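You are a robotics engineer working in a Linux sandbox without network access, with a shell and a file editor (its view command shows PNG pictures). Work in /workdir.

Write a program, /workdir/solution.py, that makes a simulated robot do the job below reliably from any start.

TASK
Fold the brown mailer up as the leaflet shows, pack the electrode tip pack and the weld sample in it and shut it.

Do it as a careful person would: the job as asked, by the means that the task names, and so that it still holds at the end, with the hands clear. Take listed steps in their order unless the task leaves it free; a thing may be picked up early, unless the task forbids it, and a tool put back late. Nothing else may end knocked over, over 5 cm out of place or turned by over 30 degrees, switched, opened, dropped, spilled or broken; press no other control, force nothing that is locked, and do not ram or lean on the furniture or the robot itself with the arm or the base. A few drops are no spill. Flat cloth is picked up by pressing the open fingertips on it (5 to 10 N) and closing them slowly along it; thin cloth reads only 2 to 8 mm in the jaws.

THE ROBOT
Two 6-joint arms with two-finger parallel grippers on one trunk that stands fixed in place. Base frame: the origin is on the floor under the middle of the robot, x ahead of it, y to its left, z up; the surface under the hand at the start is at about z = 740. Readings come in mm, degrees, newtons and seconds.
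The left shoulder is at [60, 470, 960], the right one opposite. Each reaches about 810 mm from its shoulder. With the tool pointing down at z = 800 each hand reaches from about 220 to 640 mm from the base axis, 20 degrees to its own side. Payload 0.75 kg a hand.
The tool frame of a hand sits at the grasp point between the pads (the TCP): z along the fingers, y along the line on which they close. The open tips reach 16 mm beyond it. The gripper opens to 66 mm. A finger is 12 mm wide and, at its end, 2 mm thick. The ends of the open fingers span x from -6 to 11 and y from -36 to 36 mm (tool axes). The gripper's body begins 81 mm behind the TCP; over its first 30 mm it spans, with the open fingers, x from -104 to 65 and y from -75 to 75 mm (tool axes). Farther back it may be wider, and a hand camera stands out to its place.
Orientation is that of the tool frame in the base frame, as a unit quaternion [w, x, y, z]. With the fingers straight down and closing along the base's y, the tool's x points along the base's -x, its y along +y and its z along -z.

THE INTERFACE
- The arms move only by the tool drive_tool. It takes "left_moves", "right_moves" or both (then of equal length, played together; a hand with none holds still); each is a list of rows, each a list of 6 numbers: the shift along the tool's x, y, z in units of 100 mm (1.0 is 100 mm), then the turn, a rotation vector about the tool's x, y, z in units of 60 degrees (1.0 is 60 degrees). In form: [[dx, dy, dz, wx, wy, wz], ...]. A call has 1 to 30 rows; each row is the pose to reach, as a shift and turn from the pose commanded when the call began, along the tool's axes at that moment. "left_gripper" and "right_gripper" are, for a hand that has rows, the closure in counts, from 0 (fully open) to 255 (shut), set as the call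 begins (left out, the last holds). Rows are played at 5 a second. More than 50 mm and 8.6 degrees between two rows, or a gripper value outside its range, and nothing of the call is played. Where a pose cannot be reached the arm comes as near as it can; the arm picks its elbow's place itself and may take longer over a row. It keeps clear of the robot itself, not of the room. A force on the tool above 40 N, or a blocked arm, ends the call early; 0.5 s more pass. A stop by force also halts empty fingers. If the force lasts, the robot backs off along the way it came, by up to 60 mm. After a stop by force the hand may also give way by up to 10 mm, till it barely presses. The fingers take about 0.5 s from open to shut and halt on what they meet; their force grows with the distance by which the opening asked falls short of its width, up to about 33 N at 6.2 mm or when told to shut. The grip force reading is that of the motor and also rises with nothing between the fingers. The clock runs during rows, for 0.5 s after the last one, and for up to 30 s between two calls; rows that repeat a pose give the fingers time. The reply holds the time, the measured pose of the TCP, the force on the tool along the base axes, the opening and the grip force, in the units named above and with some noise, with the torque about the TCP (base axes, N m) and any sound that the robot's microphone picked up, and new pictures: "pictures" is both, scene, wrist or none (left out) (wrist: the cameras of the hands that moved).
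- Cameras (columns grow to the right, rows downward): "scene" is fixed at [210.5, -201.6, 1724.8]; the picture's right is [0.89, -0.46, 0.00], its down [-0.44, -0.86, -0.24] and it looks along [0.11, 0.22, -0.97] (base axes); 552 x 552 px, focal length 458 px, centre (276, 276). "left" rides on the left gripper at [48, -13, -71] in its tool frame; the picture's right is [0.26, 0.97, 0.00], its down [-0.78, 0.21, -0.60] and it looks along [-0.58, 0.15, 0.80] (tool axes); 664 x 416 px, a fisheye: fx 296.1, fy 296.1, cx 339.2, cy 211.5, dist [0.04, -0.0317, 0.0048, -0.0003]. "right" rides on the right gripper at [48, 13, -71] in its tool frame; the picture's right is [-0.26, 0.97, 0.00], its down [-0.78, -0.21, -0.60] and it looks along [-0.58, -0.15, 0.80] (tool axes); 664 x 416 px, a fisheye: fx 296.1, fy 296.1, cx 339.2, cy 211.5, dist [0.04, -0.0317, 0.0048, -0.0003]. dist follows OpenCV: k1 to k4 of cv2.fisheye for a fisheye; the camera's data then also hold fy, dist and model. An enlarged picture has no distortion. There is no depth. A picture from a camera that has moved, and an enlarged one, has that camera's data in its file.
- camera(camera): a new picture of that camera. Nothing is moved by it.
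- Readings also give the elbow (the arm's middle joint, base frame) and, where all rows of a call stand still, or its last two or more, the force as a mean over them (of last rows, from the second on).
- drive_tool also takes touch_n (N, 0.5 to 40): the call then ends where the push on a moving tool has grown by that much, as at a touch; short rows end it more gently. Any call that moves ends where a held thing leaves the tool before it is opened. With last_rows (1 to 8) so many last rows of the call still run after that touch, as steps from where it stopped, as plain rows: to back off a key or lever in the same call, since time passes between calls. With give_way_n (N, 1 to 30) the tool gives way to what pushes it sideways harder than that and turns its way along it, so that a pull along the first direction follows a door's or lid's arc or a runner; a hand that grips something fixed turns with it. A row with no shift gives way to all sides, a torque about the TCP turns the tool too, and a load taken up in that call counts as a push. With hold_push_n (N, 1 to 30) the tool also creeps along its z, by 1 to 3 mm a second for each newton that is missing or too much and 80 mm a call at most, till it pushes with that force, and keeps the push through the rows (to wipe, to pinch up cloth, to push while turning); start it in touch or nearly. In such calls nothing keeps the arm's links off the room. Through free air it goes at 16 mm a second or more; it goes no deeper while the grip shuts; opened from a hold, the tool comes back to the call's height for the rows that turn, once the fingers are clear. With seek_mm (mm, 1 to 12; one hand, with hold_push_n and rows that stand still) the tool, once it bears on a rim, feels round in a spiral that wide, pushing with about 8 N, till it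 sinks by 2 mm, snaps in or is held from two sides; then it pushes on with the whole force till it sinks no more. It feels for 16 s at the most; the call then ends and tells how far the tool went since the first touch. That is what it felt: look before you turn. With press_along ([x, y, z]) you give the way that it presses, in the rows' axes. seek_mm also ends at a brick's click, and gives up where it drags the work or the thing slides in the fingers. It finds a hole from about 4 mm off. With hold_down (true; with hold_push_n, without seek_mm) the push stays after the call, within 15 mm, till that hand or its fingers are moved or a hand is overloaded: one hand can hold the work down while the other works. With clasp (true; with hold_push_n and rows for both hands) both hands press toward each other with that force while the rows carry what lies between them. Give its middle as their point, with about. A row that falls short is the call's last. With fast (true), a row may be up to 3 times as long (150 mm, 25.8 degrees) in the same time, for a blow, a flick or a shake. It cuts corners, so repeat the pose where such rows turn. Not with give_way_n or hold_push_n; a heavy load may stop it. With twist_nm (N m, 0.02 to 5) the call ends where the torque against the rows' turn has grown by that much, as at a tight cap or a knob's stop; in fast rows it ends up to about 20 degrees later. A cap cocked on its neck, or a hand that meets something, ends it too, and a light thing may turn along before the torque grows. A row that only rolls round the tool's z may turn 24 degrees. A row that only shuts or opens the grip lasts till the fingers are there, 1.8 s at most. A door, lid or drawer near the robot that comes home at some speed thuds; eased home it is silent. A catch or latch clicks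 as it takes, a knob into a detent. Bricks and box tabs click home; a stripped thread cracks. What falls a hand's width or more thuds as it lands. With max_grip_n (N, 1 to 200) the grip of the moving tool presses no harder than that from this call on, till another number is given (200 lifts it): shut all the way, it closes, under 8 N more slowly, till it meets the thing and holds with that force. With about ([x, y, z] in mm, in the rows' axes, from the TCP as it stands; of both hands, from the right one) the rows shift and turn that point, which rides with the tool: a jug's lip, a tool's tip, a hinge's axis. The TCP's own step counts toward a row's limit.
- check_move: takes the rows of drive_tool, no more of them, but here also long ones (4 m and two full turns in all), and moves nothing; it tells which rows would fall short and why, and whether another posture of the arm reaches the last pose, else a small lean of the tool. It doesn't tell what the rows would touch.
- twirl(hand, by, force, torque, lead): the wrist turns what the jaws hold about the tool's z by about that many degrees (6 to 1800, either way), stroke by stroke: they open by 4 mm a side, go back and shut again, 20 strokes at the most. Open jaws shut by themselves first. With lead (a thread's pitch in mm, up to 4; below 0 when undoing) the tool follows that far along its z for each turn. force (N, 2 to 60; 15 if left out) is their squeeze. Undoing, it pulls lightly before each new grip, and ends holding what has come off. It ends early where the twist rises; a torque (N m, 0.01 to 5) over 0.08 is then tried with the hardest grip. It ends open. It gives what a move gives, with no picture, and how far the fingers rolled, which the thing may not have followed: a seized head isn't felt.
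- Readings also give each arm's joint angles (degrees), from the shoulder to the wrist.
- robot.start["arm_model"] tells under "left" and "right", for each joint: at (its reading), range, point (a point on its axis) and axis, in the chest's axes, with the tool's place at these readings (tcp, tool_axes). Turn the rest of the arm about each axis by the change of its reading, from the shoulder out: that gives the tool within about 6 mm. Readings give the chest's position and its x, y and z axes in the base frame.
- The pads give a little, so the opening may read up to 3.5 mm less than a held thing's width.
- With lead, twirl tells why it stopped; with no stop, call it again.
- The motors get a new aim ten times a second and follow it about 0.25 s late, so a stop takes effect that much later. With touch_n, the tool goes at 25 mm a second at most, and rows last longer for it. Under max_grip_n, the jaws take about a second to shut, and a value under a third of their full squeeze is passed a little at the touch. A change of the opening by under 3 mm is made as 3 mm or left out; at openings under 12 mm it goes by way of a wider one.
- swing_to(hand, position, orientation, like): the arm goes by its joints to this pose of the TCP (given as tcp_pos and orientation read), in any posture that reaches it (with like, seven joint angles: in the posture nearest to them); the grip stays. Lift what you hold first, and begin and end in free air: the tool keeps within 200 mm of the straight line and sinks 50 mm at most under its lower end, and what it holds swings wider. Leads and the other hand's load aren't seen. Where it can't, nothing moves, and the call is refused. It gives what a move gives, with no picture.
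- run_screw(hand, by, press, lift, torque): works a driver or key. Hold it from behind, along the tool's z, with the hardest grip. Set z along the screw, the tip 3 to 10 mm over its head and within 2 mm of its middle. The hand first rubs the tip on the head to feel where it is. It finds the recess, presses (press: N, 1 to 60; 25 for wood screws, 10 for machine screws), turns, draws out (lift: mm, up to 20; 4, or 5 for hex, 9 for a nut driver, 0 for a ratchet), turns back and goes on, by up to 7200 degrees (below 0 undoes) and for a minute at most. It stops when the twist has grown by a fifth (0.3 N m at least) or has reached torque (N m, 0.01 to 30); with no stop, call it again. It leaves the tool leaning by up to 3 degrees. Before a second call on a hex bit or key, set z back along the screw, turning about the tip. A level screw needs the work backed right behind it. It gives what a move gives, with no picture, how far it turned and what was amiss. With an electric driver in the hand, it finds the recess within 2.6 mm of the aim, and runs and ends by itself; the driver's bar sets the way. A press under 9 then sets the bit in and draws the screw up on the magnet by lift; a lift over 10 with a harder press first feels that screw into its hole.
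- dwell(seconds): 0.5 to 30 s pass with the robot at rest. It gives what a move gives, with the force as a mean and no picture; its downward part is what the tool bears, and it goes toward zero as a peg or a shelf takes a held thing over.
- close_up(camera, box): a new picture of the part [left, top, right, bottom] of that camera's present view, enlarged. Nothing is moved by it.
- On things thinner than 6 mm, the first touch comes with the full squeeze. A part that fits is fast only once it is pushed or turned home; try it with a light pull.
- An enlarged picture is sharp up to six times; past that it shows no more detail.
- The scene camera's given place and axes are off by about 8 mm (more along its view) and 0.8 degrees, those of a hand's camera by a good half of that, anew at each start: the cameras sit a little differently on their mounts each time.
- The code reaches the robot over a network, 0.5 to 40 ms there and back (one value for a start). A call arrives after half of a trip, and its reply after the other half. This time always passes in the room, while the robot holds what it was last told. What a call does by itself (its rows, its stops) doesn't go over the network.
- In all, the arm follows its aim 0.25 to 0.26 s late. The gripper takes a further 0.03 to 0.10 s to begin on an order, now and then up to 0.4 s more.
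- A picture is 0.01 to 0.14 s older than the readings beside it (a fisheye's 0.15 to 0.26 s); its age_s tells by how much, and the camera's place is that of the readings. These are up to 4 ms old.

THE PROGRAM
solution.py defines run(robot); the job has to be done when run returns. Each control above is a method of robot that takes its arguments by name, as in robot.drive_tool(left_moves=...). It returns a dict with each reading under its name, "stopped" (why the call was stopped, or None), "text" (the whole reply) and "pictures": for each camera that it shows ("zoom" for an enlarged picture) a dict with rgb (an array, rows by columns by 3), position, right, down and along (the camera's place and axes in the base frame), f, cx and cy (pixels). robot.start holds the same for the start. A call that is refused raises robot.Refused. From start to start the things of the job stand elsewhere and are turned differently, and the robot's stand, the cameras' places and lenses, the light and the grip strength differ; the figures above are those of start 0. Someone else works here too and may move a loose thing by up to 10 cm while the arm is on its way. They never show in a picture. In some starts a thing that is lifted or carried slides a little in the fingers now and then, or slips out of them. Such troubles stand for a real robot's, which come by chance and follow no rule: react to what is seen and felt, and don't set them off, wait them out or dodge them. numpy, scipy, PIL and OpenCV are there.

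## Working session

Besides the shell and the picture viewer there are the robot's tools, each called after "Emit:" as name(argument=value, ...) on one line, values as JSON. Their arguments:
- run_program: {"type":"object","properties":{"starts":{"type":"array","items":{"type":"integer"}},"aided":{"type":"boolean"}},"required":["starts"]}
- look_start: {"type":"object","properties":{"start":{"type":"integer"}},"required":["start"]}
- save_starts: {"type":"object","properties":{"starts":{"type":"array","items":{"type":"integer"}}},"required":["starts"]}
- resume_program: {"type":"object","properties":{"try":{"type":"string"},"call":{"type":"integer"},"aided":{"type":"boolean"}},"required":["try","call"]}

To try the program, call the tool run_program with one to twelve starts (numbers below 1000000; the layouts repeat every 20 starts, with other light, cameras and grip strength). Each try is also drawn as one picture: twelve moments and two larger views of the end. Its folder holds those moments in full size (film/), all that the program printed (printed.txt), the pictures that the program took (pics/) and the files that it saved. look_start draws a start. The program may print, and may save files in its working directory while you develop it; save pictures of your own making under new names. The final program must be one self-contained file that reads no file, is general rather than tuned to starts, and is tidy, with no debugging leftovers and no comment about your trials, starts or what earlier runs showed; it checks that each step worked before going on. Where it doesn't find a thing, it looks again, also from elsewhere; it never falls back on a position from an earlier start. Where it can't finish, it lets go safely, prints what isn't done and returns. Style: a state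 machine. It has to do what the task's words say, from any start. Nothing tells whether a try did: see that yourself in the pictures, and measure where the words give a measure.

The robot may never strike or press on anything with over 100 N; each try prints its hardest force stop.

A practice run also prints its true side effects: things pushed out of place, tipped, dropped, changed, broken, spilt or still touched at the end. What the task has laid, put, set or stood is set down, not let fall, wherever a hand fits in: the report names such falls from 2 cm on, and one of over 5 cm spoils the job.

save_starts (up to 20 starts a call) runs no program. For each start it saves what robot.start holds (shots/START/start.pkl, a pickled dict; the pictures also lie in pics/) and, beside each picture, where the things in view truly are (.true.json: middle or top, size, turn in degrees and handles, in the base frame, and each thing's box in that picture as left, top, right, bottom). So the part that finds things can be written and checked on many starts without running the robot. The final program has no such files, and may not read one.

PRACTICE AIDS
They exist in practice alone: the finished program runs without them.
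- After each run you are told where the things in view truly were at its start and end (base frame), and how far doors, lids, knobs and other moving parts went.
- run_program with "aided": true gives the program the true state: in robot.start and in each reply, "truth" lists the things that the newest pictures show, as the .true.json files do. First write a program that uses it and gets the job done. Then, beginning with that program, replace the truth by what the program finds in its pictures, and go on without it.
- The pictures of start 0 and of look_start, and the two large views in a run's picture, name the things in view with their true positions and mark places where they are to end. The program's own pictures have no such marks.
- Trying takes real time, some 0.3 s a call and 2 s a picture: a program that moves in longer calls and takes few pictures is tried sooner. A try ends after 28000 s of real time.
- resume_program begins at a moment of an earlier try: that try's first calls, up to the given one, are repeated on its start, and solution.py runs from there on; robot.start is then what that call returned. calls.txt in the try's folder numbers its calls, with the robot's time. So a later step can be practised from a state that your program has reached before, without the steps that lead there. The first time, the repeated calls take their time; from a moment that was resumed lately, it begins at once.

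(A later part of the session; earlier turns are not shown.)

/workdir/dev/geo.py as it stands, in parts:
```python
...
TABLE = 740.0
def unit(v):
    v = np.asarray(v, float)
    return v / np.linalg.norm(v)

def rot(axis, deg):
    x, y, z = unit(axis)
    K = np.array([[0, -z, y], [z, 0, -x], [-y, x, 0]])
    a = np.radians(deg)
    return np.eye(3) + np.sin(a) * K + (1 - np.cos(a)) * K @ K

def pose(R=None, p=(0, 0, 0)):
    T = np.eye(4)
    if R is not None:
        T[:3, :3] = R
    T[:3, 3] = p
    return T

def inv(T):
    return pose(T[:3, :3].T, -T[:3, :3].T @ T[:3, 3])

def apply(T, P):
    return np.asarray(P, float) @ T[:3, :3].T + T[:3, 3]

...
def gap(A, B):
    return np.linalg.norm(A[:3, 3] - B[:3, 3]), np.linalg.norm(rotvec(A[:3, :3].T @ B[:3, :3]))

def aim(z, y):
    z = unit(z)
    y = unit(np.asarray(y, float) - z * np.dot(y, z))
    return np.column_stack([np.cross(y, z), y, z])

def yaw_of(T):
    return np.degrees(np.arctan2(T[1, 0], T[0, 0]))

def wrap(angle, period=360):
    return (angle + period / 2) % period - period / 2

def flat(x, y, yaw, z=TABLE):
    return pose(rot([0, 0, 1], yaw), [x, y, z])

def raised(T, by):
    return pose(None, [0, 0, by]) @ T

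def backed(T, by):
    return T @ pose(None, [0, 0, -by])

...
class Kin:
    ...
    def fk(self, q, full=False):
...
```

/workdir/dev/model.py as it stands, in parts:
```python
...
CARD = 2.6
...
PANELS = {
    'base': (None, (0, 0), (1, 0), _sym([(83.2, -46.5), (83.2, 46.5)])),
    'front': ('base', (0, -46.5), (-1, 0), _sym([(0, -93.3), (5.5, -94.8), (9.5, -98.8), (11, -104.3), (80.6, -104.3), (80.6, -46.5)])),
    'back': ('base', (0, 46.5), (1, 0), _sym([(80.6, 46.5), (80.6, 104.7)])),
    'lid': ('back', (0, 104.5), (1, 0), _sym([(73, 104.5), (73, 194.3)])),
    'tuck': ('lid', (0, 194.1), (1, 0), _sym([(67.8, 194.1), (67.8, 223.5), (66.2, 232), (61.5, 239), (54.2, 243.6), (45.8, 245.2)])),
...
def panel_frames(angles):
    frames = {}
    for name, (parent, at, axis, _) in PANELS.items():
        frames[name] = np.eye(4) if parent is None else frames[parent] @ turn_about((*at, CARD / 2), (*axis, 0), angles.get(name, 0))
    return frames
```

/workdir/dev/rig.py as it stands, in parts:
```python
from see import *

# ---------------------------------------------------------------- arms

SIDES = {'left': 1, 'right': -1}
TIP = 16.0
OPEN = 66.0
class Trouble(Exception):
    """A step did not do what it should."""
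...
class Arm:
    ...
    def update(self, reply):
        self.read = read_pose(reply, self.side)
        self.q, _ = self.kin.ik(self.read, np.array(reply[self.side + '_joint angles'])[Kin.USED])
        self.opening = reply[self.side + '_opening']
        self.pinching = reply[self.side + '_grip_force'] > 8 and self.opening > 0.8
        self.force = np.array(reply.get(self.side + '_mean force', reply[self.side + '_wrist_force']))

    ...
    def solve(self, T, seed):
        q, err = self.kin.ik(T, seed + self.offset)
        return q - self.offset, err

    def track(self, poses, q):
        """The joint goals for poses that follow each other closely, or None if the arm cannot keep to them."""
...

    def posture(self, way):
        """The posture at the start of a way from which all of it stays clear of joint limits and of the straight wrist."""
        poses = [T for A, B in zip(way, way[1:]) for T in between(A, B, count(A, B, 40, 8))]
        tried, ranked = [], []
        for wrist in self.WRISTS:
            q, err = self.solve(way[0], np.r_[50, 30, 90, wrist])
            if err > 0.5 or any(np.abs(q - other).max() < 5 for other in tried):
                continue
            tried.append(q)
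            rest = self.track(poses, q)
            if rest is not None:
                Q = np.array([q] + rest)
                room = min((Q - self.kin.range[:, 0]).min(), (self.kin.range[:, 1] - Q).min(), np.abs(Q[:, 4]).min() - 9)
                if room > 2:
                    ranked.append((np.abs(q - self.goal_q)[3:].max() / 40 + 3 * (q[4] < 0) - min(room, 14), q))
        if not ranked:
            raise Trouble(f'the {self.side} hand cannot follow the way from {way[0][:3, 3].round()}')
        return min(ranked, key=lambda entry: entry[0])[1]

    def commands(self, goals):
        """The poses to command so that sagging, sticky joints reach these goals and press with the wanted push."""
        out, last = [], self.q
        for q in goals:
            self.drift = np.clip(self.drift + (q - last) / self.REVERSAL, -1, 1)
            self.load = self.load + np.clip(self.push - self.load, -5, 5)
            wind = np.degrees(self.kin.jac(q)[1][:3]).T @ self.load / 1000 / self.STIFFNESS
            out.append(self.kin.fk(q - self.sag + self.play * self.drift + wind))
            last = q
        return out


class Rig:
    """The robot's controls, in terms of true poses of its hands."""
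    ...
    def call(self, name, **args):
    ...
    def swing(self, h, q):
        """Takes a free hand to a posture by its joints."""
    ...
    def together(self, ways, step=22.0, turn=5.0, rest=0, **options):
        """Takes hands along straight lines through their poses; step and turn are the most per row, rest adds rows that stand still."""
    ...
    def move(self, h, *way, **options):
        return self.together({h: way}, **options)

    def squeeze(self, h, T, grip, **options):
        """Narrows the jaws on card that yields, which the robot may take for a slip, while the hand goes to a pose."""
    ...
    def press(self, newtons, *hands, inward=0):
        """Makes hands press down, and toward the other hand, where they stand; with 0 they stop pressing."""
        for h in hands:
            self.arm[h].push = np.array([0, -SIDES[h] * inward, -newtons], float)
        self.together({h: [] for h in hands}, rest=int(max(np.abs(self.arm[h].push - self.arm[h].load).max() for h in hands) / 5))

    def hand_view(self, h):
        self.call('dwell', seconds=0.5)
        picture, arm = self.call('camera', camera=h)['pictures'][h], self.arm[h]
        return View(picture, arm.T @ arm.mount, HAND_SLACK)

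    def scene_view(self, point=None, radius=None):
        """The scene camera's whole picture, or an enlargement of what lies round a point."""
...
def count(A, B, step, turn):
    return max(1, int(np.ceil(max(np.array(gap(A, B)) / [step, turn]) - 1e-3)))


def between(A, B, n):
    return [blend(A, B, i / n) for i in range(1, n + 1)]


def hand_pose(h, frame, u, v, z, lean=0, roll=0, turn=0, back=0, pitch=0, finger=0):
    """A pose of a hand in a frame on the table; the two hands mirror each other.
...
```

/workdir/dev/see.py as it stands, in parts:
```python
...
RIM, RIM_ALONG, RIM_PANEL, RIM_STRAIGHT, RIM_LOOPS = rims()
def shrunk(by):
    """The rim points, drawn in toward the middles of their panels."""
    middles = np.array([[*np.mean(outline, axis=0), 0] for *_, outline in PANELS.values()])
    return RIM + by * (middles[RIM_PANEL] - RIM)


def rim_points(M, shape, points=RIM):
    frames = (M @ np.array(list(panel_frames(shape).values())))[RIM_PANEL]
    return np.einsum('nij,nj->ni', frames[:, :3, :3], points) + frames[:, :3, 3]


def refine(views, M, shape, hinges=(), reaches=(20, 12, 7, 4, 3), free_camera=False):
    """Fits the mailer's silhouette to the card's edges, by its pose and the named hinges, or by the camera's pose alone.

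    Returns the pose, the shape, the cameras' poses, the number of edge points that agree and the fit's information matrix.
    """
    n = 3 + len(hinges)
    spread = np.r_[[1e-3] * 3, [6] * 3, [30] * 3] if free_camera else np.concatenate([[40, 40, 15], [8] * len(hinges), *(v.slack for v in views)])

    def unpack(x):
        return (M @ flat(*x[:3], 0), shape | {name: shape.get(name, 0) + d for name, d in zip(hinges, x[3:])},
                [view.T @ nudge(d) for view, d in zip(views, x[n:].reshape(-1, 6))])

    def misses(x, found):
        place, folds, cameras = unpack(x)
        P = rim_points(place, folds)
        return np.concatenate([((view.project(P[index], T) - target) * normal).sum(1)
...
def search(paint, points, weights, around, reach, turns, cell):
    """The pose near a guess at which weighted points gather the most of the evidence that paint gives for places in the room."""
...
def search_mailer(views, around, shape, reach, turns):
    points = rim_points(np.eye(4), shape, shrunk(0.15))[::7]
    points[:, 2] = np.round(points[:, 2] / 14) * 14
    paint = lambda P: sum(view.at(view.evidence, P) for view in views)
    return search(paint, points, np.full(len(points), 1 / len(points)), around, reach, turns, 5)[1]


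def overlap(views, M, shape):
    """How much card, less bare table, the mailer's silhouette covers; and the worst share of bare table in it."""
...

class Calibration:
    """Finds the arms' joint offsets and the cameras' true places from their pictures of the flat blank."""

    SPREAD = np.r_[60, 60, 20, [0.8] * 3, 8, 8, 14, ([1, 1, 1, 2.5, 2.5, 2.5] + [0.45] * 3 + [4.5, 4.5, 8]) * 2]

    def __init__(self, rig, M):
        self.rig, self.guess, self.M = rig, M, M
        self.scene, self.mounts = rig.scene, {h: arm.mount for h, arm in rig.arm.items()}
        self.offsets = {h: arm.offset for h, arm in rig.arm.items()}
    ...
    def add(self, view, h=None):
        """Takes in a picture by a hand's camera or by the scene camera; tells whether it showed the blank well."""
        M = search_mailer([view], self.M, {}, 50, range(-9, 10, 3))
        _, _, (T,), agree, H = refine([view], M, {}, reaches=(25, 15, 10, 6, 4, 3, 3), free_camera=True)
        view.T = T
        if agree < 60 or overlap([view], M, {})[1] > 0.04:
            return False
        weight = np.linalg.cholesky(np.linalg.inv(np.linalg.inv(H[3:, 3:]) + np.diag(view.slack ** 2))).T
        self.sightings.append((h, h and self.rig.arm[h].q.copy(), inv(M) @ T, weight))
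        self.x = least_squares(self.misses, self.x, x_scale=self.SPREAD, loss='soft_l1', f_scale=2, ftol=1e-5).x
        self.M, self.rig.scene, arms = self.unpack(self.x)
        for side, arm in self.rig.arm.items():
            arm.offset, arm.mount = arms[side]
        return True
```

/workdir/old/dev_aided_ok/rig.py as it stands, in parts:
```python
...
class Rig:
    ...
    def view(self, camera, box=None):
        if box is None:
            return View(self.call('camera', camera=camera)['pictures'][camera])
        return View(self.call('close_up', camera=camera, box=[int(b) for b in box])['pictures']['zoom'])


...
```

View /workdir/view/a.png

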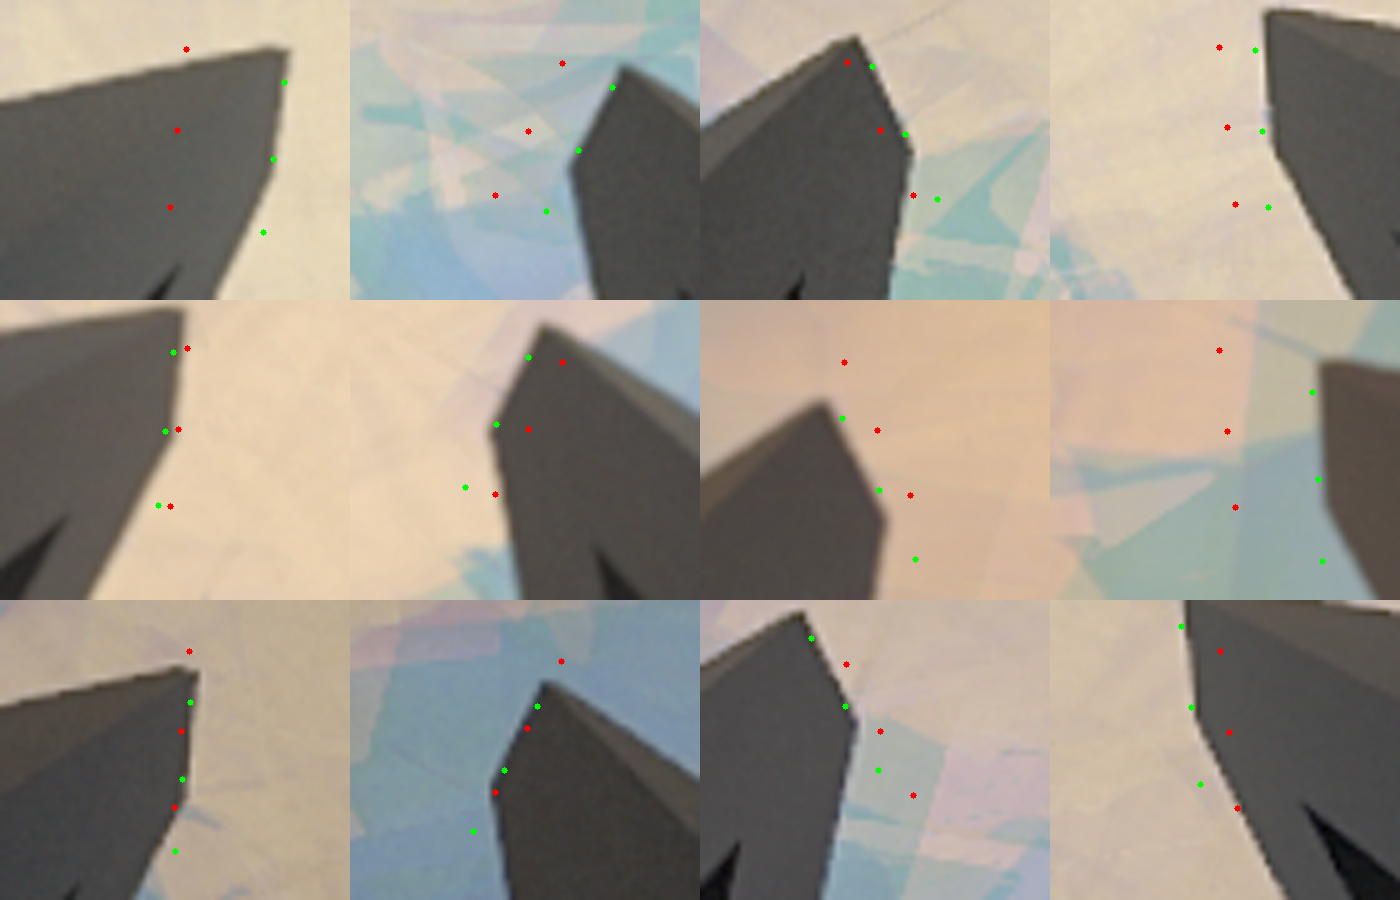

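```bash
cd /workdir; python3 - <<'E'
s=open('dev/see.py').read()
s=s.replace("def refine(views, M, shape, hinges=(), reaches","def refine(views, M, shape, hinges, reaches")
s=s.replace("""    spread = np.r_[[1e-3] * 3, [6] * 3, [30] * 3] if free_camera else np.concatenate([[40, 40, 15], [8] * len(hinges), *(v.slack for v in views)])
""","""    spread = np.concatenate([[40, 40, 15], list(hinges.values()), *(view.slack for view in views)])
    if free_camera:
        spread = np.repeat([1e-3, 6, 30], 3)
""")
s=s.replace("by its pose and the named hinges, or by the camera's pose alone.","by its pose and the hinges, each with its doubt, or by the camera's pose.")
s=s.replace("refine([view], M, {}, reaches=(25","refine([view], M, {}, {}, reaches=(25")
s=s.replace("class Calibration:",'''def card_points(M, shape):
    return np.vstack([rim_points(M, shape, shrunk(by))[::2] for by in (0, 0.25, 0.5, 0.75)])


def fit_mailer(views, M, shapes, doubtful):
    """The pose and shape that explain the views best, from guessed shapes whose doubtful hinges may stand anyhow; or None."""
    fits = []
    for guess in shapes:
        found = search_mailer(views, M, guess, 120, range(-30, 31, 5))
        for place in [M] if near(found, M, 12, 6) else [M, found]:
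            loose = {name: 3 for name, F in panel_frames(guess).items() if F[2, 2] < 0.999} | dict.fromkeys(doubtful, 8)
            place, shape = refine(views, place, guess, loose, reaches=(20, 12, 7))[:2]
            for name in doubtful:
                low, high = {'lid': (-70, 95), 'fron': (0, 130), 'back': (0, 130), 'oute': (0, 95)}.get(name[:4], (-30, 125))
                merit = lambda angle: overlap(views, place, shape | {name: angle})[0] - 1.5 * abs(angle - guess.get(name, 0))
                shape[name] = max([shape[name], *range(low, high + 1, 5)], key=merit)
            place, shape, _, agree, _ = refine(views, place, shape, loose, reaches=(10, 6, 4, 3))
            gain, bare = overlap(views, place, shape)
            if agree > 60 and bare < 0.06:
                fits.append((gain, place, shape))
    return max(fits, key=lambda fit: fit[0])[1:] if fits else None


def search_item(views, around, reach, taken, size=(95, 49)):
    """The fit and the pose of the oblong near a guess that no view shows as bare table, away from places that are taken."""
    x, y = np.mgrid[-57.5:58:5, -35:36:5].reshape(2, -1)
    beyond = np.maximum(np.abs(x) - size[0] / 2, np.abs(y) - size[1] / 2)
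    inside, outside = beyond < -2, beyond > 3
    points = np.c_[x, y, np.full(len(x), 4)][inside | outside]
    weights = (inside / inside.sum() - outside / outside.sum())[inside | outside]
    tree = cKDTree(taken[:, :2])

    def paint(P):
        free = np.any([view.at(view.table, P) for view in views], axis=0)
        return ~free & (tree.query(P[..., :2], distance_upper_bound=9)[0] > 9)

    rough = search(paint, points, weights, around, reach, range(0, 180, 8), 4)[1]
    return search(paint, points, weights, rough, 10, range(-8, 9), 1.25)


def orange_share(views, item):
    P = apply(item, np.mgrid[-40:41:4, -20:21:2, 16:17].reshape(3, -1).T)
    return max(np.mean(view.at(view.tint, P) > 0.33) for view in views)


class Calibration:''')
open('dev/see.py','w').write(s)
g=open('dev/geo.py').read()
g=g.replace("def aim(z, y):","""def near(A, B, mm, degrees):
    return bool(np.all(np.array(gap(A, B)) < [mm, degrees]))

def aim(z, y):""")
open('dev/geo.py','w').write(g)
r=open('dev/rig.py').read()
r=r.replace("""        self.call('dwell', seconds=0.5)
        picture""","""        if self.arm[h].opening < OPEN - 5:
            self.move(h, grip=OPEN, rest=2)
        self.call('dwell', seconds=0.5)
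        picture""")
open('dev/rig.py','w').write(r)
E
cat > dev/job.py <<'E'
from rig import *

# ---------------------------------------------------------------- the job

BENCH = pose(None, [0, 0, TABLE])
OTHER = {'left': 'right', 'right': 'left'}
TAG = {'left': 'L', 'right': 'R'}
FACING = flat(380, 0, -90)
LID_CREASE = (47.5, 59.3)
LID = 89.6
PACK, WELD = 'electrode tip pack', 'weld sample'
GRIP_WIDTH = {PACK: 50, WELD: 24}
RELEASE_Z = {PACK: 19, WELD: 29}
# The front and the top of the robot's plate, and points on a shut hand's hull.
PLATE = (185.0, 825.0)
HAND = np.array([(x, side * y, TIP - behind) for side in (1, -1) for x, y, behind in (
    (0, 2, 0), (-15, 12, 25), (15, 12, 25), (-24, 23, 50), (22, 23, 50), (-24, 76, 90), (16, 76, 90), (-24, 38, 90),
    (62, 22, 88), (-100, 24, 110), (-118, 24, 137))])
# Distances and tilts from which a hand's camera looks: like the working postures for calibrating, from above otherwise.
CALIBRATION_LOOKS = [(300, dict(lean=12)), (220, dict(lean=35)), (200, dict(lean=55)), (230, dict(lean=40, pitch=-35)),
                     (200, dict(lean=40, pitch=20)), (220, dict(lean=8, roll=-90)), (220, dict(roll=-90, back=30)),
                     (220, dict(lean=52, roll=-90)), (290, dict(lean=30, roll=-90))]
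LOOKS = [(330, dict(lean=10)), (360, dict(lean=25, roll=-90)), (400, dict(lean=25, pitch=15))]
# Places on the flat blank where a fingertip may press to slide it.
SPOTS = np.array([(x, y, 0) for x in (-180, -115, -55, 0, 55, 115, 180) for y in (-25, 0, 25)]
                 + [(x, y, 0) for x in (-50, 0, 50) for y in (-72, 75, 125, 170, 215)])


def polar(v, z, r, angle, behind=0.0):
    """The point at r from a crease (v, z) on a flap that is folded by angle from pointing outward, and behind its middle plane."""
    a = np.radians(angle)
    return v + r * np.cos(a) + behind * np.sin(a), z + r * np.sin(a) - behind * np.cos(a)


def ramp(x, *knots):
    return float(np.interp(x, knots[0::2], knots[1::2]))


class Bench:
    """What is known of the things on the table, and the looks and moves that the states share."""

    def __init__(self, robot):
        self.rig = Rig(robot)
        self.arm = self.rig.arm
        self.M = None
        self.shape = dict.fromkeys(list(PANELS)[1:], 0.0)
        self.items, self.exit, self.carried = {}, {}, {}

    def at(self, h, u, v, z, *args, **kwargs):
        """A hand pose in the mailer's frame, turned by quarters so that u points away from the robot."""
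        quarter = 90 * round(yaw_of(self.M) / 90)
        return hand_pose(h, self.M @ pose(rot([0, 0, 1], -quarter)), u, v, z, *args, **kwargs)

    def clearance(self, h, postures):
        """How near a hand comes to the mailer, to things on the table and to the robot's plate as it swings through postures."""
        arm = self.arm[h]
        hull = HAND + np.outer(np.sign(HAND[:, 1]) * (HAND[:, 2] > -60), [0, arm.opening / 2, 0])
        path = [q for a, b in zip(postures, postures[1:]) for q in np.linspace(a, b, int(np.abs(a - b).max() / 3) + 2)]
        P = np.vstack([apply(arm.kin.fk(q + arm.offset), hull) for q in path])
        room = min(P[:, 2].min() - TABLE - 16, np.hypot(*np.maximum(P[:, ::2] - PLATE, 0).T).min())
        return room if self.M is None else min(room, cKDTree(card_points(self.M, self.shape)).query(P)[0].min())

    def begin(self, h, *way):
        """Brings a free hand to the start of a way, in a posture that suits all of it, and lifts it over what lies between."""
        arm = self.arm[h]
        q = arm.posture(way)
        above = lambda T, seed, by: arm.solve(pose(None, [0, SIDES[h] * by / 2, by]) @ T, seed)[0]
        routes = [[q]]
        for by in (50, 100):
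            first, last = above(arm.goal, arm.goal_q, by), above(way[0], q, by)
            routes += [[last, q], [first, q], [first, last, q]]
        enough = min(25, *(self.clearance(h, [end, end]) - 2 for end in (arm.goal_q, q)))
        for step in max(routes, key=lambda route: min(enough, self.clearance(h, [arm.goal_q, *route]))):
            self.rig.swing(h, step)

    def rest(self, h):
        self.begin(h, hand_pose(h, BENCH, 350, 330, 170, lean=10))

    def look(self, h, target, far, tilt):
        """Points a hand's camera at a place, or as near it as the arm reaches, from that far away and takes a picture."""
        for aside in (0, 60, 120):
            T = hand_pose(h, BENCH, 0, 0, 0, **tilt)
            spot = self.arm[h].mount[:3, 3] + far * unit([-0.3, 0, 1])
            T[:3, 3] = target + [-aside / 2, SIDES[h] * aside, 0] - T[:3, :3] @ spot
            T = raised(T, max(TABLE + 70 - T[2, 3], 0))
            if near(T, self.arm[h].goal, 20, 2):
                break
            if self.arm[h].reaches([T]):
                self.begin(h, T)
                break
        return self.rig.hand_view(h)

    def locate(self, hands=SIDES, guesses=({},), doubtful=()):
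        """Measures where the mailer is and how its panels stand; a poor fit makes the hands look from elsewhere."""
        middle = apply(self.M, [0, 0, 30])
        for far, tilt in LOOKS:
            views = [self.look(h, middle, far, tilt) for h in hands] + [self.rig.scene_view(middle, 270)]
            fit = fit_mailer(views, self.M, [self.shape | guess for guess in guesses], doubtful)
            if fit:
                self.M, self.shape = fit
                return
        raise Trouble('the mailer was not recognised')

    def confirm(self, h):
        """Looks again with the free hand once the other one holds the mailer."""
        before = self.M
        self.locate([h])
        if not near(before, self.M, 16, 9):
            raise Trouble('the mailer has moved')

    def survey(self, names):
        """Finds items anywhere on the table; the one that shows more orange is the tip pack."""
        views = []
        for x in (470, 320, 400):
            views += [self.look(h, np.array([x, 270 * k, TABLE]), 380, dict(roll=-90, lean=8)) for h, k in SIDES.items()]
            views.append(self.rig.scene_view())
            if x == 470:
                continue
            taken, found = card_points(self.M, self.shape), []
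            for _ in range(2):
                fit, item = max((search_item(views, flat(380, y, 0), 210, taken) for y in (-380, 0, 380)), key=lambda f: f[0])
                taken = np.vstack([taken, apply(item, np.mgrid[-50:51:5, -25:26:5, :1].reshape(3, -1).T)])
                found += [item] if fit > 0.65 else []
            if len(found) >= len(names):
                found.sort(key=lambda item: -orange_share(views, item))
                self.items.update({name: found[0 if name == PACK else -1] for name in names})
                return
        raise Trouble(f'the {" or the ".join(names)} was not found')

    def hold_flat(self, h, u, v, lean=35, turn=0, grip=25):
        """Presses two fingertips on a panel that lies on the table; a hand that already presses steps over to the new place."""
        at = lambda out, z: self.at(h, u, v + out, z, lean, turn=turn)
        if self.arm[h].push.any():
            self.rig.press(0, h)
            self.rig.move(h, raised(self.arm[h].goal, 18), step=8)
        else:
            self.begin(h, at(50, 120), at(0, 6), at(0, 60) if turn else at(-75, 6))
        self.exit[h] = [at(0, 12), backed(at(0, 20), 130)]
        self.rig.move(h, at(0, 60 if turn else 24), at(0, 18), grip=grip)
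        self.rig.move(h, at(0, 6), step=4)
        self.rig.press(14, h, inward=3)

    def hold_front(self, h, v=36, z=40, lean=35):
        """Pinches the front wall from above, which keeps it upright, and presses the mailer on the table."""
        grasp = self.at(h, -46.5, v, z, lean)
        self.exit[h] = [backed(grasp, 40), backed(grasp, 115)]
        self.begin(h, self.exit[h][1], grasp)
        self.rig.move(h, self.exit[h][0], grip=40)
        self.rig.move(h, grasp, step=12)
        self.rig.squeeze(h, grasp, 0, rest=4)
        self.rig.press(8, h)

    def hold_rim(self, h):
        """Presses two fingertips on the outer edge of a side wall, where the lid passes them."""
        at = lambda v, z: self.at(h, 0, v, z, 24)
        self.exit[h] = [at(88, 75), at(140, 150)]
        self.begin(h, at(140, 150), at(84, 60))
        self.rig.move(h, at(90, 85), grip=54)
        self.rig.move(h, at(84, 72), at(84, 61), step=5)
        self.rig.press(14, h, inward=4)
        if self.lag(h)[1] < -7:
            raise Trouble('the fingertips missed the side wall')

    def let_go(self, h):
        self.rig.press(0, h)
        if self.arm[h].pinching:
            self.rig.move(h, grip=30, rest=2)
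        self.rig.move(h, *self.exit.pop(h))

    def lag(self, h):
        """How far outward and upward of their goal the fingertips have come to rest."""
        arm = self.arm[h]
        _, y, z = apply(arm.T, [0, 0, TIP]) - apply(arm.goal, [0, 0, TIP])
        return SIDES[h] * y, z

    def back_off(self):
        """After trouble: sets down what is carried, opens the jaws and draws both hands away, the holding one last."""
        for h in sorted(SIDES, key=lambda h: h in self.exit):
            arm = self.arm[h]
            arm.push = np.zeros(3)
            if h in self.carried and arm.opening > 10:
                with suppress(Trouble):
                    self.rig.move(h, *self.carried[h], step=12)
            with suppress(Trouble):
                self.rig.squeeze(h, arm.goal, min(arm.opening + 25, OPEN), max_grip_n=200, rest=2)
            if arm.goal[2, 3] < TABLE + 200:
                with suppress(Trouble):
                    self.rig.move(h, backed(arm.goal, 50), raised(backed(arm.goal, 80), 30), step=12)
        self.exit, self.carried = {}, {}

    def pick(self, h, name, grasps):
        """Hovers over an item until its picture agrees with where it is thought to be, then grips it; returns the grasp.

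        Each entry of grasps holds a hand pose in the item's frame and the poses that are to follow it.
        """
        for _ in range(4):
            item = self.items.pop(name)
            item = flat(*item[:2, 3], wrap(yaw_of(item) - 90, 180))
            ways = ([raised(item @ grasp, 110), item @ grasp, *rest] for grasp, rest in grasps)
            way = next((way for way in ways if self.arm[h].reaches(way)), None)
            if way is None:
                raise Trouble(f'the {name} is out of reach')
            self.begin(h, *way)
            views = [self.rig.hand_view(h), self.rig.scene_view(item[:3, 3], 190)]
            fit, seen = search_item(views, item, 120, card_points(self.M, self.shape))
            if fit < 0.6:
                raise Trouble(f'the {name} is not where it was')
            self.items[name] = seen
            seen = flat(*seen[:2, 3], yaw_of(item) + wrap(yaw_of(seen) - 90 - yaw_of(item), 180))
            if near(seen, item, 15, 12):
                break
        A = seen @ inv(item) @ way[1]
        del self.items[name]
        self.rig.move(h, raised(A, 25))
        self.rig.move(h, A, step=6)
        if self.lag(h)[1] > 4.5:
            raise Trouble(f'the fingers came down on the {name}')
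        self.rig.squeeze(h, A, 0, max_grip_n=25, rest=5)
        self.check_grip(h, name)
        return A, way[2:]

    def check_grip(self, h, name):
        if abs(self.arm[h].opening - GRIP_WIDTH[name]) > 6:
            raise Trouble(f'the jaws do not hold the {name}')


class Job(Bench):
    """The state machine: each state has a test of whether its work is done, and the first one that is not done runs."""

    def __init__(self, robot):
        super().__init__(robot)
        self.parked, self.clicked, self.packed = set(), set(), set()
        self.lid_hand = None
        self.runs = Counter()

    def states(self):
        """Rows of: the aim, whether it is met, the action and its arguments, and the shapes that the action may leave."""
        s = self.shape
        walls_up = bool(self.clicked) or min(s['front'], s['back']) > 72
        shutting = len(self.packed) == 2 and s['lid'] > 25
        yield 'calibrate the cameras', self.M is not None, (self.calibrate,), []
        for name in (WELD, PACK):
            yield f'put the {name} aside', name in self.parked, (self.park, name), []
        yield 'turn the blank sideways', s['front'] > 20 or self.lies_sideways(), (self.turn_sideways,), [{}]
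        yield 'raise the front wall', walls_up or s['front'] > 74, (self.raise_front,), [{'front': 84, 'back': 12}]
        yield 'raise the back wall', walls_up, (self.raise_back,), [{'back': 81}]
        yield 'turn the front to the robot', shutting or near(self.M, FACING, 32, 10), (self.face_robot,), [{}]
        for h, t in TAG.items():
            ears = {'fear' + t: 94, 'bear' + t: 94}
            yield f'fold the {h} ears', s['outer' + t] > 20 or min(s[ear] for ear in ears) > 75, (self.fold_ears, h), [ears]
        for h, t in reversed(TAG.items()):
            wall = [dict(zip(('outer' + t, 'top' + t, 'inner' + t), a)) for a in ((90, 83, 97), (45, 48, 63), (50, 0, 0))]
            aim = f'lock the {h} side wall'
            yield aim, s['outer' + t] > 80 and (h in self.clicked or self.runs[aim] > 1), (self.lock_side, h), wall
        for h, t in TAG.items():
            yield f'fold the {h} wing', shutting or s['wing' + t] > 80, (self.fold_wing, h), [{'wing' + t: 94}]
        yield 'fold the tuck flap', bool(self.packed) or s['lid'] < -25, (self.fold_tuck,), [{'lid': -38, 'tuck': 51}]
        for name in (PACK, WELD):
            yield f'pack the {name}', name in self.packed, (self.pack, name), [{'wingL': s['wingL'], 'wingR': s['wingR']}]
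        yield ('shut the lid', s['lid'] > 86 and s['tuck'] > 78, (self.shut_lid,),
               [{'lid': 91, 'tuck': 88}, {'lid': 50, 'tuck': 70}])

    def step(self):
        """Runs the first state that is not done and looks at the outcome; tells whether there is more to do."""
        aim, _, (action, *args), outcomes = next((row for row in self.states() if not row[1]), (None, None, (None,), None))
        if aim is None:
            print('done: the mailer is folded, packed and shut')
            return False
        self.runs[aim] += 1
        if self.runs[aim] > (7 if action == self.turn_sideways else 4):
            print(f'not done: could not {aim}, nor do what comes after it')
            return False
        try:
            action(*args)
        except Trouble as trouble:
            print(f'trying to {aim}: {trouble}')
            self.back_off()
        if outcomes:
            try:
                self.locate(guesses=outcomes + [{}] * bool(outcomes[0]), doubtful=list(outcomes[0]))
            except Trouble as trouble:
                print(f'after trying to {aim}: {trouble}')
                self.back_off()
        return True

    def run(self):
        while self.step():
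            pass
        for h in SIDES:
            with suppress(Trouble):
                self.rest(h)

    # ------------------------------------------------------------ getting ready

    def calibrate(self):
        for h in SIDES:
            self.rest(h)
        M = search_mailer([self.rig.scene_view()], FACING, {}, 300, range(0, 360, 6))
        middle = apply(M, [0, 50, 0])
        calibration = Calibration(self.rig, M)
        if not calibration.add(self.rig.scene_view(middle, 270)):
            raise Trouble('the blank was not found')
        for h, k in SIDES.items():
            target = np.array([np.clip(middle[0], 350, 410), k * max(k * middle[1], -30), TABLE])
            if sum(calibration.add(self.look(h, target, far, tilt), h) for far, tilt in CALIBRATION_LOOKS) < 5:
                raise Trouble(f'the {h} camera saw too little of the blank')
            self.rest(h)
        fit = fit_mailer([self.rig.scene_view(middle, 270)], calibration.M, [{}], ())
        if not fit or not near(fit[0], calibration.M, 3, 1):
            raise Trouble('the blank has moved')
        self.M = calibration.M
        self.lid_hand = 'left' if abs(yaw_of(self.M)) <= 95 else 'right'

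    def hand_for(self, name):
        if name not in self.items:
            self.survey([other for other in (PACK, WELD) if other not in self.packed])
        return 'left' if self.items[name][1, 3] > 0 else 'right'

    def park(self, name):
        """Sets an item down at the side of the table, clear of the blank and of the hands."""
        h = self.hand_for(name)
        others = [item for other, item in self.items.items() if other != name]
        spots = (flat(x, SIDES[h] * y, 0) for x, y in ((400, 385), (400, 500), (500, 385), (310, 450)))
        spot = next(spot for spot in spots if all(gap(spot, item)[0] > 105 for item in others))
        grasps = [hand_pose(h, pose(rot([0, 0, 1], turn)), 0, 0, 9, lean) for lean in (0, 15, -15, 28, -28) for turn in (0, 180)]
        A, (B,) = self.pick(h, name, [(grasp, [spot @ flat(0, 0, turn, 0) @ grasp]) for grasp in grasps for turn in (0, 180)])
        self.carried[h] = [raised(A, 10), A]
        self.rig.move(h, raised(A, 10), raised(B, 10), B, step=14)
        self.check_grip(h, name)
        self.rig.move(h, grip=OPEN, max_grip_n=200, rest=2)
        del self.carried[h]
        self.rig.move(h, raised(B, 100))
        self.items[name] = spot @ flat(0, 0, 90, 0)
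        self.parked.add(name)

    def sideways(self):
        k = SIDES[self.lid_hand]
        return flat(360, -60 * k, 90 - 90 * k)

    def lies_sideways(self):
        return self.runs['turn the blank sideways'] > 0 and near(self.M, self.sideways(), 22, 8)

    def turn_sideways(self):
        """Slides the flat blank under both hands until the lid lies toward one of them, as far as they reach in one stroke."""
        if not self.runs['turn the blank sideways'] > 1:
            self.locate()
        goal = self.sideways()
        if near(self.M, goal, 22, 8):
            return
        farthest = lambda T: apply(T, RIM)[:, 0].max()
        room = max(farthest(self.M), 585)
        path = [self.M, *between(self.M, goal, count(self.M, goal, 12, 5))]
        path = [pose(None, [min(room - farthest(T), 0), 0, 0]) @ T for T in path]
        tracks = np.array([apply(T, SPOTS) for T in path]) - [0, 0, TABLE]
        for n in range(len(path), 1, -1):
            x, y = tracks[:n, :, 0], tracks[:n, :, 1]
            strain = {h: (np.maximum(np.hypot(x - 60, y - 470 * k) - 520, 0) + 4 * np.maximum(310 - x, x - 480).clip(0)).max(0)
                      for h, k in SIDES.items()}
            apart = (y[:, :, None] - y[:, None, :]).min(0)
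            cost = strain['left'][:, None] + strain['right'] + np.abs(apart - 170)
            cost[(apart < 100) | (strain['left'][:, None] > 150) | (strain['right'] > 150)] = np.inf
            if np.isfinite(cost.min()):
                break
        else:
            raise Trouble('the hands do not reach the blank')
        spots = dict(zip(SIDES, np.unravel_index(cost.argmin(), cost.shape)))
        ways = {h: [hand_pose(h, BENCH, p[0], SIDES[h] * p[1], 6, 40) for p in tracks[:n, i]] for h, i in spots.items()}
        for h, way in ways.items():
            self.begin(h, raised(way[0], 90), *way)
        self.rig.together({h: [raised(way[0], 12)] for h, way in ways.items()}, grip=0)
        self.rig.together({h: way[:1] for h, way in ways.items()}, step=4)
        self.rig.press(7, *SIDES)
        self.rig.together({h: way[1:] for h, way in ways.items()}, rest=2)
        self.M = path[n - 1]
        self.rig.press(0, *SIDES)
        self.rig.together({h: [raised(way[-1], 90)] for h, way in ways.items()})

    # ------------------------------------------------------------ folding

    def lift_edge(self, h, u, edge, crease, angle):
        """Raises panels off the table: a fingertip bears on their cut edge and takes it round the crease."""
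        at = lambda v, z: self.at(h, u, v, z, 8, -90, finger=23)
        reach = edge - crease
        self.begin(h, at(edge + 8, 110), at(edge - 10, 0), at(crease + 30, 45), at(edge + 30, 110))
        self.rig.move(h, at(edge + 8, 10), grip=46)
        self.rig.move(h, at(edge + 8, -3), step=3)
        floor = self.lag(h)[1] - 3
        self.rig.move(h, at(edge + 6, floor - 1), at(edge - 6, floor - 1), step=3, rest=1)
        crease += self.lag(h)[0] - 6
        self.rig.move(h, *(at(*polar(crease, floor - 1, reach - 6, a)) for a in (2, 4, 6)), step=3)
        self.rig.move(h, *(at(*polar(crease, floor - 1, reach - 6, a)) for a in range(8, angle + 1, 4)), step=6)
        self.rig.move(h, at(*polar(crease, 0, reach + 14, angle)), at(edge + 30, 110), step=14)

    def raise_front(self):
        """Creases the back wall so that a finger gets under the front wall, and bends that far past upright: card springs back."""
        holder, h = self.lid_hand, OTHER[self.lid_hand]
        at = lambda v, z, finger: self.at(h, 28, v, z, 52, -90, finger=finger)
        arc = lambda a, r: at(*polar(46.5, CARD / 2, r, a, 3), 20)
        lying = self.shape['front'] < 30
        self.hold_flat(holder, 28, 64 if lying else 30)
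        if lying:
            self.shape['back'] = 0
            self.confirm(h)
            self.lift_edge(h, 28, 104.3, -46.5, 36)
        self.begin(h, at(150, 110, 33), at(96, 4, 33), arc(90, 40), arc(155, 40))
        self.rig.move(h, at(125, 25, 33), at(112, 4, 33), grip=OPEN if lying else 40)
        if lying:
            self.rig.move(h, at(92, 4, 33), step=8)
            tilt = [at(*polar(-46.5, 4, 136, a), 33) for a in range(0, 31, 6)]
            self.rig.move(h, *tilt[1:], *tilt[-2:0:-1], at(94, 4, 33), step=15)
            self.hold_flat(holder, 28, -8)
            self.rig.move(h, arc(10, 47), grip=40, step=6)
            self.rig.move(h, *(arc(a, ramp(a, 10, 47, 45, 42)) for a in range(15, 96, 10)), *(arc(a, 44) for a in (75, 55, 35)), step=9)
            self.hold_flat(holder, 28, 30)
        else:
            self.rig.move(h, arc(15, 46), arc(30, 44), step=9)
        self.rig.move(h, *(arc(a, 42) for a in range(48, 149, 10)), step=9, rest=3)
        self.rig.call('dwell', seconds=10)
        self.rig.move(h, *(arc(a, 42) for a in range(145, 60, -10)), at(130, 110, 20), step=14)
        self.shape['front'] = 84
        self.let_go(holder)

    def raise_back(self):
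        """Shut fingers go under the lid and bend the back wall far past upright, while the other hand holds a side flap down."""
        h = self.lid_hand
        self.hold_flat(OTHER[h], 139, 18, lean=51, turn=-14, grip=0)
        self.confirm(h)
        at = lambda v, z, lean=50: self.at(h, ramp(v, 110, 55, 170, 32), v, z, lean)
        radius = lambda a: ramp(a, 5, 184, 15, 178, 20, 168, 25, 142, 30, 110, 35, 95, 45, 88, 130, 85, 150, 72)
        lean = lambda a: ramp(a, 5, 50, 10, 58, 20, 76, 25, 82, 30, 79, 45, 68, 90, 55, 160, 35)
        over = [at(*polar(46.5, CARD / 2, radius(a), a, 6), lean(a)) for a in range(5, 161, 5)]
        self.begin(h, at(290, 110), at(255, 10), *over)
        self.rig.move(h, at(255, 10), grip=0)
        self.rig.move(h, *over, step=12, rest=3)
        self.rig.call('dwell', seconds=15)
        self.rig.move(h, *over[:9:-2], at(200, 150), step=14)
        self.shape['back'] = 81
        self.let_go(OTHER[h])

    def face_robot(self):
        """Takes the mailer by its front wall to the middle of the table, with that wall toward the robot."""
        wall = apply(self.M, [0, -46.5, 0])
        h = OTHER[self.lid_hand] if abs(wrap(yaw_of(self.M) + 90)) > 40 else 'left' if wall[1] > 0 else 'right'
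        grasp = hand_pose(h, pose(rot([0, 0, 1], 90)), -46.5, 35, 36)
        way = [T @ grasp for T in (self.M, *between(self.M, FACING, 8))]
        self.begin(h, raised(way[0], 90), *way, raised(way[-1], 90))
        self.rig.move(h, raised(way[0], 35), grip=44)
        self.rig.move(h, way[0], step=12)
        self.rig.squeeze(h, way[0], 0, rest=4)
        try:
            self.rig.move(h, *way[1:], step=12, turn=4, rest=2)
        finally:
            moved = self.arm[h].T @ inv(grasp)
            self.M = flat(*moved[:2, 3], yaw_of(moved))
        self.rig.move(h, grip=36, rest=2)
        self.rig.move(h, raised(way[-1], 90))

    def fold_flap(self, h, flap):
        """One finger sweeps an ear or a wing round its upright crease; then the jaws pinch it flat on its wall."""
        s, crease, lean, z = {'fear': (1, 79.9, 50, 24), 'bear': (-1, 79.9, 64, 35), 'wing': (-1, 72, 66, 88)}[flap]
        frames = panel_frames(self.shape)
        tipped = frames['lid'] @ inv(panel_frames({'back': 90})['lid']) if flap == 'wing' else np.eye(4)
        at = lambda v, across, up=0: self.M @ tipped @ inv(self.M) @ self.at(h, s * (across - 22), v, z + up, lean)
        sweep = [at(*polar(crease, -46.5, 29, e, 5)) for e in range(-45, 121, 15)] + [at(crease - 20, -23.5)]
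        self.begin(h, at(190, -72, 70), *sweep, at(150, -20, 70))
        self.rig.move(h, at(140, -72, 5), grip=44)
        self.rig.move(h, *sweep, step=9)
        self.rig.squeeze(h, sweep[-1], 0, rest=8)
        self.rig.move(h, grip=50, rest=2)
        self.rig.move(h, at(125, -20), at(190, -20, 70), step=14)
        self.shape[flap + TAG[h]] = 94

    def fold_ears(self, h):
        ears = [ear for ear in ('fear', 'bear') if self.shape[ear + TAG[h]] <= 75]
        self.hold_front(OTHER[h])
        self.confirm(h)
        for ear in ears:
            self.fold_flap(h, ear)
        self.let_go(OTHER[h])

    def raise_side(self, h):
        """The holding hand lifts the mailer's front so that a finger gets under the side flap and bends it up."""
        low = lambda v, z: self.at(h, -25, v, z, 52, -90, finger=33)
        arc = lambda a: low(*polar(83.2, CARD / 2, ramp(a, 5, 96, 45, 78), a, 3))
        self.begin(h, low(270, 110), low(180, 4), arc(45), arc(90), arc(35), low(230, 70))
        self.rig.move(h, low(240, 25), low(222, 4), grip=OPEN)
        held = self.arm[OTHER[h]].goal
        self.rig.press(0, OTHER[h])
        self.rig.move(OTHER[h], raised(held, 25), step=8, rest=1)
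        self.rig.move(h, low(182, 4), step=8)
        self.rig.move(OTHER[h], held, step=8)
        self.rig.press(8, OTHER[h])
        self.rig.move(h, *(arc(a) for a in range(10, 91, 10)), step=9, rest=4)
        self.rig.move(h, *(arc(a) for a in range(80, 29, -10)), low(240, 70), step=14)
        self.shape['outer' + TAG[h]] = 48

    def roll_side(self, h):
        """One finger rolls the inner wall over the ears while the other backs the outer wall; then the jaws press the tab home."""
        def at(v, z, lean, finger):
            return self.at(h, ramp(lean, 6, 4, 16, -10), v, z, lean, -90, back=ramp(lean, 10, 32, 28, 0), finger=finger)
        upper = lambda v, z, lean: at(v, z, lean, -23)
        lower = lambda z, lean, opening: at(86.5, z, lean, opening / 2)
        if self.shape['inner' + TAG[h]] < 30:
            opening, start = 46, [upper(225, 100, 55), upper(200, 75, 55)]
            rise = [upper(*polar(83.2, CARD / 2, 97, a, 3), 55) for a in (34, 45, 60, 75, 90)] + [upper(60, 87, 50)]
        else:
            opening, start = OPEN, [at(200, 90, 55, 33), at(160, 20, 55, 33)]
            rise = [at(*polar(83.2, CARD / 2, 47, a, 3), 55, 33) for a in (25, 45, 60, 75, 88)] + [at(86.5, 44, 40, 33)]
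        over = [lower(43, 36, 46), lower(39, 28, 46), lower(34, 16, 46), lower(30, 6, 46)]
        self.begin(h, *start, *rise, *over, lower(5, -2, 10), lower(130, 10, 10))
        self.rig.move(h, start[1], grip=opening)
        self.rig.move(h, *rise, step=9)
        self.rig.squeeze(h, over[0], 46, step=7, turn=4)
        self.rig.move(h, *over[1:], step=7, turn=4)
        for z, lean, opening in ((25, 2, 39), (22, -2, 26)):
            self.rig.squeeze(h, lower(z, lean, opening), opening, step=4, rest=1)
        for force in (10, 7, 13):
            self.rig.squeeze(h, lower(22, -2, 8), 0, rest=4, max_grip_n=200)
            self.rig.squeeze(h, lower(22, 0, 9), 16, rest=1)
            self.rig.squeeze(h, lower(42, 0, 9), 16, step=7, rest=1)
            self.rig.squeeze(h, lower(42, 0, 9), 0, rest=6, max_grip_n=force)
            self.rig.squeeze(h, lower(12, 0, 9), 0, step=3, rest=1)
            if any('click' in sound for sound in self.rig.heard):
                self.clicked.add(h)
                break
            self.rig.squeeze(h, lower(24, -2, 9), 18, rest=2, max_grip_n=200)
        self.rig.squeeze(h, lower(26, 0, 9), 26, rest=2, max_grip_n=200)
        self.rig.move(h, lower(80, 2, 9), lower(130, 10, 9))

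    def lock_side(self, h):
        self.clicked.discard(h)
        self.hold_front(OTHER[h])
        self.confirm(h)
        self.rig.heard.clear()
        if self.shape['outer' + TAG[h]] < 30:
            self.raise_side(h)
        self.roll_side(h)
        self.rest(h)
        self.let_go(OTHER[h])

    def fold_wing(self, h):
        self.hold_front(OTHER[h], 44, 45, 38)
        self.confirm(h)
        self.fold_flap(h, 'wing')
        self.let_go(OTHER[h])

    def fold_tuck(self):
        """Pinches the tuck flap from above and takes it backward: that folds it, and bends the lid out of the hands' way."""
        h = 'right'
        self.hold_front(OTHER[h], 44, 45, 38)
        self.confirm(h)

        def at(lid, tuck, r=22):
            u, z = polar(*polar(*LID_CREASE, LID, 90 + lid), r, 90 + lid + tuck)
            return self.at(h, u, 30 + 0.5 * (r - 22), z, 28, pitch=lid + tuck)
        now = self.shape['back'] + self.shape['lid'] - 90, self.shape['tuck']
        bend = [at(*now)] + [at(-a, ramp(a, 0, 0, 40, 40, 80, 100)) for a in range(10, 81, 10) if -a < now[0]]
        self.begin(h, at(*now, 100), *bend, at(-45, 57, 100))
        self.rig.move(h, at(*now, 65), grip=50)
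        self.rig.move(h, bend[0], step=12)
        self.rig.squeeze(h, bend[0], 0, rest=4)
        self.rig.move(h, *bend[1:], step=9, rest=10)
        self.rig.move(h, at(-60, 75), at(-45, 57), step=9)
        self.rig.move(h, grip=44, rest=2)
        self.rig.move(h, at(-45, 57, 100))
        self.shape.update(lid=-38, tuck=51)
        self.let_go(OTHER[h])

    # ------------------------------------------------------------ packing and shutting

    def pack(self, name):
        """Carries an item past the front of the wings and sets it down in the mailer, the sample on top of the pack."""
        h = self.hand_for(name)
        self.begin(OTHER[h], hand_pose(OTHER[h], BENCH, 350, 250, 200, lean=10))
        way = [self.at(h, u, v, z, 12) for u, v, z in ((-30, 200, 30), (-42, 165, 95), (-42, 10, 95), (1, 0, 85))]
        B = self.at(h, 1, 0, RELEASE_Z[name], 12)
        grasps = [hand_pose(h, pose(rot([0, 0, 1], turn)), 0, 0, 9, 12) for turn in (0, 180)]
        A, _ = self.pick(h, name, [(grasp, [*way, B]) for grasp in grasps])
        self.carried[h] = [raised(A, 90), A]
        self.rig.move(h, raised(A, 20), *way, step=16)
        self.check_grip(h, name)
        self.carried[h] = [*way[::-1], raised(A, 20), A]
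        self.rig.move(h, raised(B, 20), step=12)
        self.rig.move(h, B, step=5, rest=1)
        self.check_grip(h, name)
        self.rig.move(h, grip=self.arm[h].opening + 7, max_grip_n=200, rest=2)
        del self.carried[h]
        self.packed.add(name)
        self.rig.move(h, *way[:0:-1], step=16)

    def shut_lid(self):
        """One finger brings the lid down while the other curls the tuck flap in behind the front wall."""
        h, opening = 'right', 44
        self.hold_rim(OTHER[h])
        self.confirm(h)
        on_lid = lambda lid, r, behind=CARD / 2: np.array(polar(*LID_CREASE, r, 90 + lid, behind))

        def at(point, pitch, lean):
            u, z = polar(*point, 6 * np.sin(np.radians(lean)), 90 + pitch)
            return self.at(h, u, ramp(lean, 45, 40, 70, 55), z, lean, pitch=pitch)

        def wedge(lid, tuck):
            lower = np.array(polar(*on_lid(lid, LID, 0), 26, 90 + lid + tuck, CARD / 2))
            upper = min((on_lid(lid, r) for r in range(25, 88)), key=lambda p: abs(np.linalg.norm(p - lower) - opening))
            return at((lower + upper) / 2, np.degrees(np.arctan2(*(upper - lower)[::-1])), 45)
        lid = self.shape['lid']
        push = [at(on_lid(a, 68, 4), -40, ramp(a, -45, 72, 20, 50)) for a in range(-60, 46, 15) if a > min(lid - 35, 20)]
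        curl = [wedge(45, tuck) for tuck in range(0, 121, 15)]
        enter = [wedge(a, 120) for a in (52, 59, 66)]
        down = [wedge(a, tuck) for a, tuck in ((69, 105), (72, 80), (75, 50), (78, 20), (84, 0), (91, 0))]
        if lid > 68 and self.shape['tuck'] > 78:
            self.begin(h, raised(down[-1], 110), down[-1])
            self.rig.move(h, wedge(60, 0), grip=opening)
            down = [wedge(a, 0) for a in (70, 80, 91)]
        else:
            aside = lambda out, up: pose(None, [0, SIDES[h] * out, up]) @ push[0]
            self.begin(h, aside(105, 35), *push, *curl, *enter, *down, raised(down[-1], 80))
            self.rig.move(h, aside(45, 0), grip=0)
            self.rig.move(h, *push, step=12)
            self.rig.move(h, grip=opening, rest=2)
            self.rig.move(h, *curl, step=6)
            self.rig.move(h, *enter, step=5, rest=1)
        self.rig.move(h, *down, step=5)
        self.rig.press(8, h)
        self.rig.call('dwell', seconds=8)
        self.rig.press(0, h)
        self.rig.move(h, raised(down[-1], 20), step=5)
        self.rig.move(h, raised(down[-1], 110))
        self.let_go(OTHER[h])


def run(robot):
    Job(robot).run()
E
python3 - <<'E'
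r=open('/workdir/dev/rig.py').read()
old=r[r.index("    def posture(self, way):"):r.index("    def commands(self")]
new='''    def postures(self, way):
        """The postures at the start of a way from which all of it stays clear of joint limits and of the straight wrist, best first."""
        poses = [T for A, B in zip(way, way[1:]) for T in between(A, B, count(A, B, 40, 8))]
        tried, ranked = [], []
        for wrist in self.WRISTS:
            q, err = self.solve(way[0], np.r_[50, 30, 90, wrist])
            if err > 0.5 or any(np.abs(q - other).max() < 5 for other in tried):
                continue
            tried.append(q)
            rest = self.track(poses, q)
            if rest is not None:
                Q = np.array([q] + rest)
                room = min((Q - self.kin.range[:, 0]).min(), (self.kin.range[:, 1] - Q).min(), np.abs(Q[:, 4]).min() - 9)
                if room > 2:
                    ranked.append((np.abs(q - self.goal_q)[3:].max() / 40 + 3 * (q[4] < 0) - min(room, 14), q))
        return [q for _, q in sorted(ranked, key=lambda entry: entry[0])]

'''
r=r.replace(old,new).replace("from see import *\n","from see import *\nfrom collections import Counter\nfrom contextlib import suppress\n")
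open('/workdir/dev/rig.py','w').write(r)
j=open('/workdir/dev/job.py').read()
j=j.replace(".reaches(",".postures(").replace("""        q = arm.posture(way)
""","""        postures = arm.postures(way)
        if not postures:
            raise Trouble(f'the {h} hand cannot follow the way from {way[0][:3, 3].round()}')
        q = postures[0]
""")
open('/workdir/dev/job.py','w').write(j)
E
df -h /workdir | tail -1; ls runs/045_start7/pics | head -5; sed -n 1,9p runs/045_start7/calls.txt
```

```text
/dev/vda        252G  2.3G   79G   3% /
000_left.json
000_left.png
000_right.json
000_right.png
000_scene.json
1 0.8 s drive_tool
2 2.5 s swing_to
3 4.1 s swing_to
4 4.1 s camera
5 4.3 s close_up
6 6.4 s swing_to
7 7.4 s dwell
8 7.5 s camera
9 9.1 s swing_to
```

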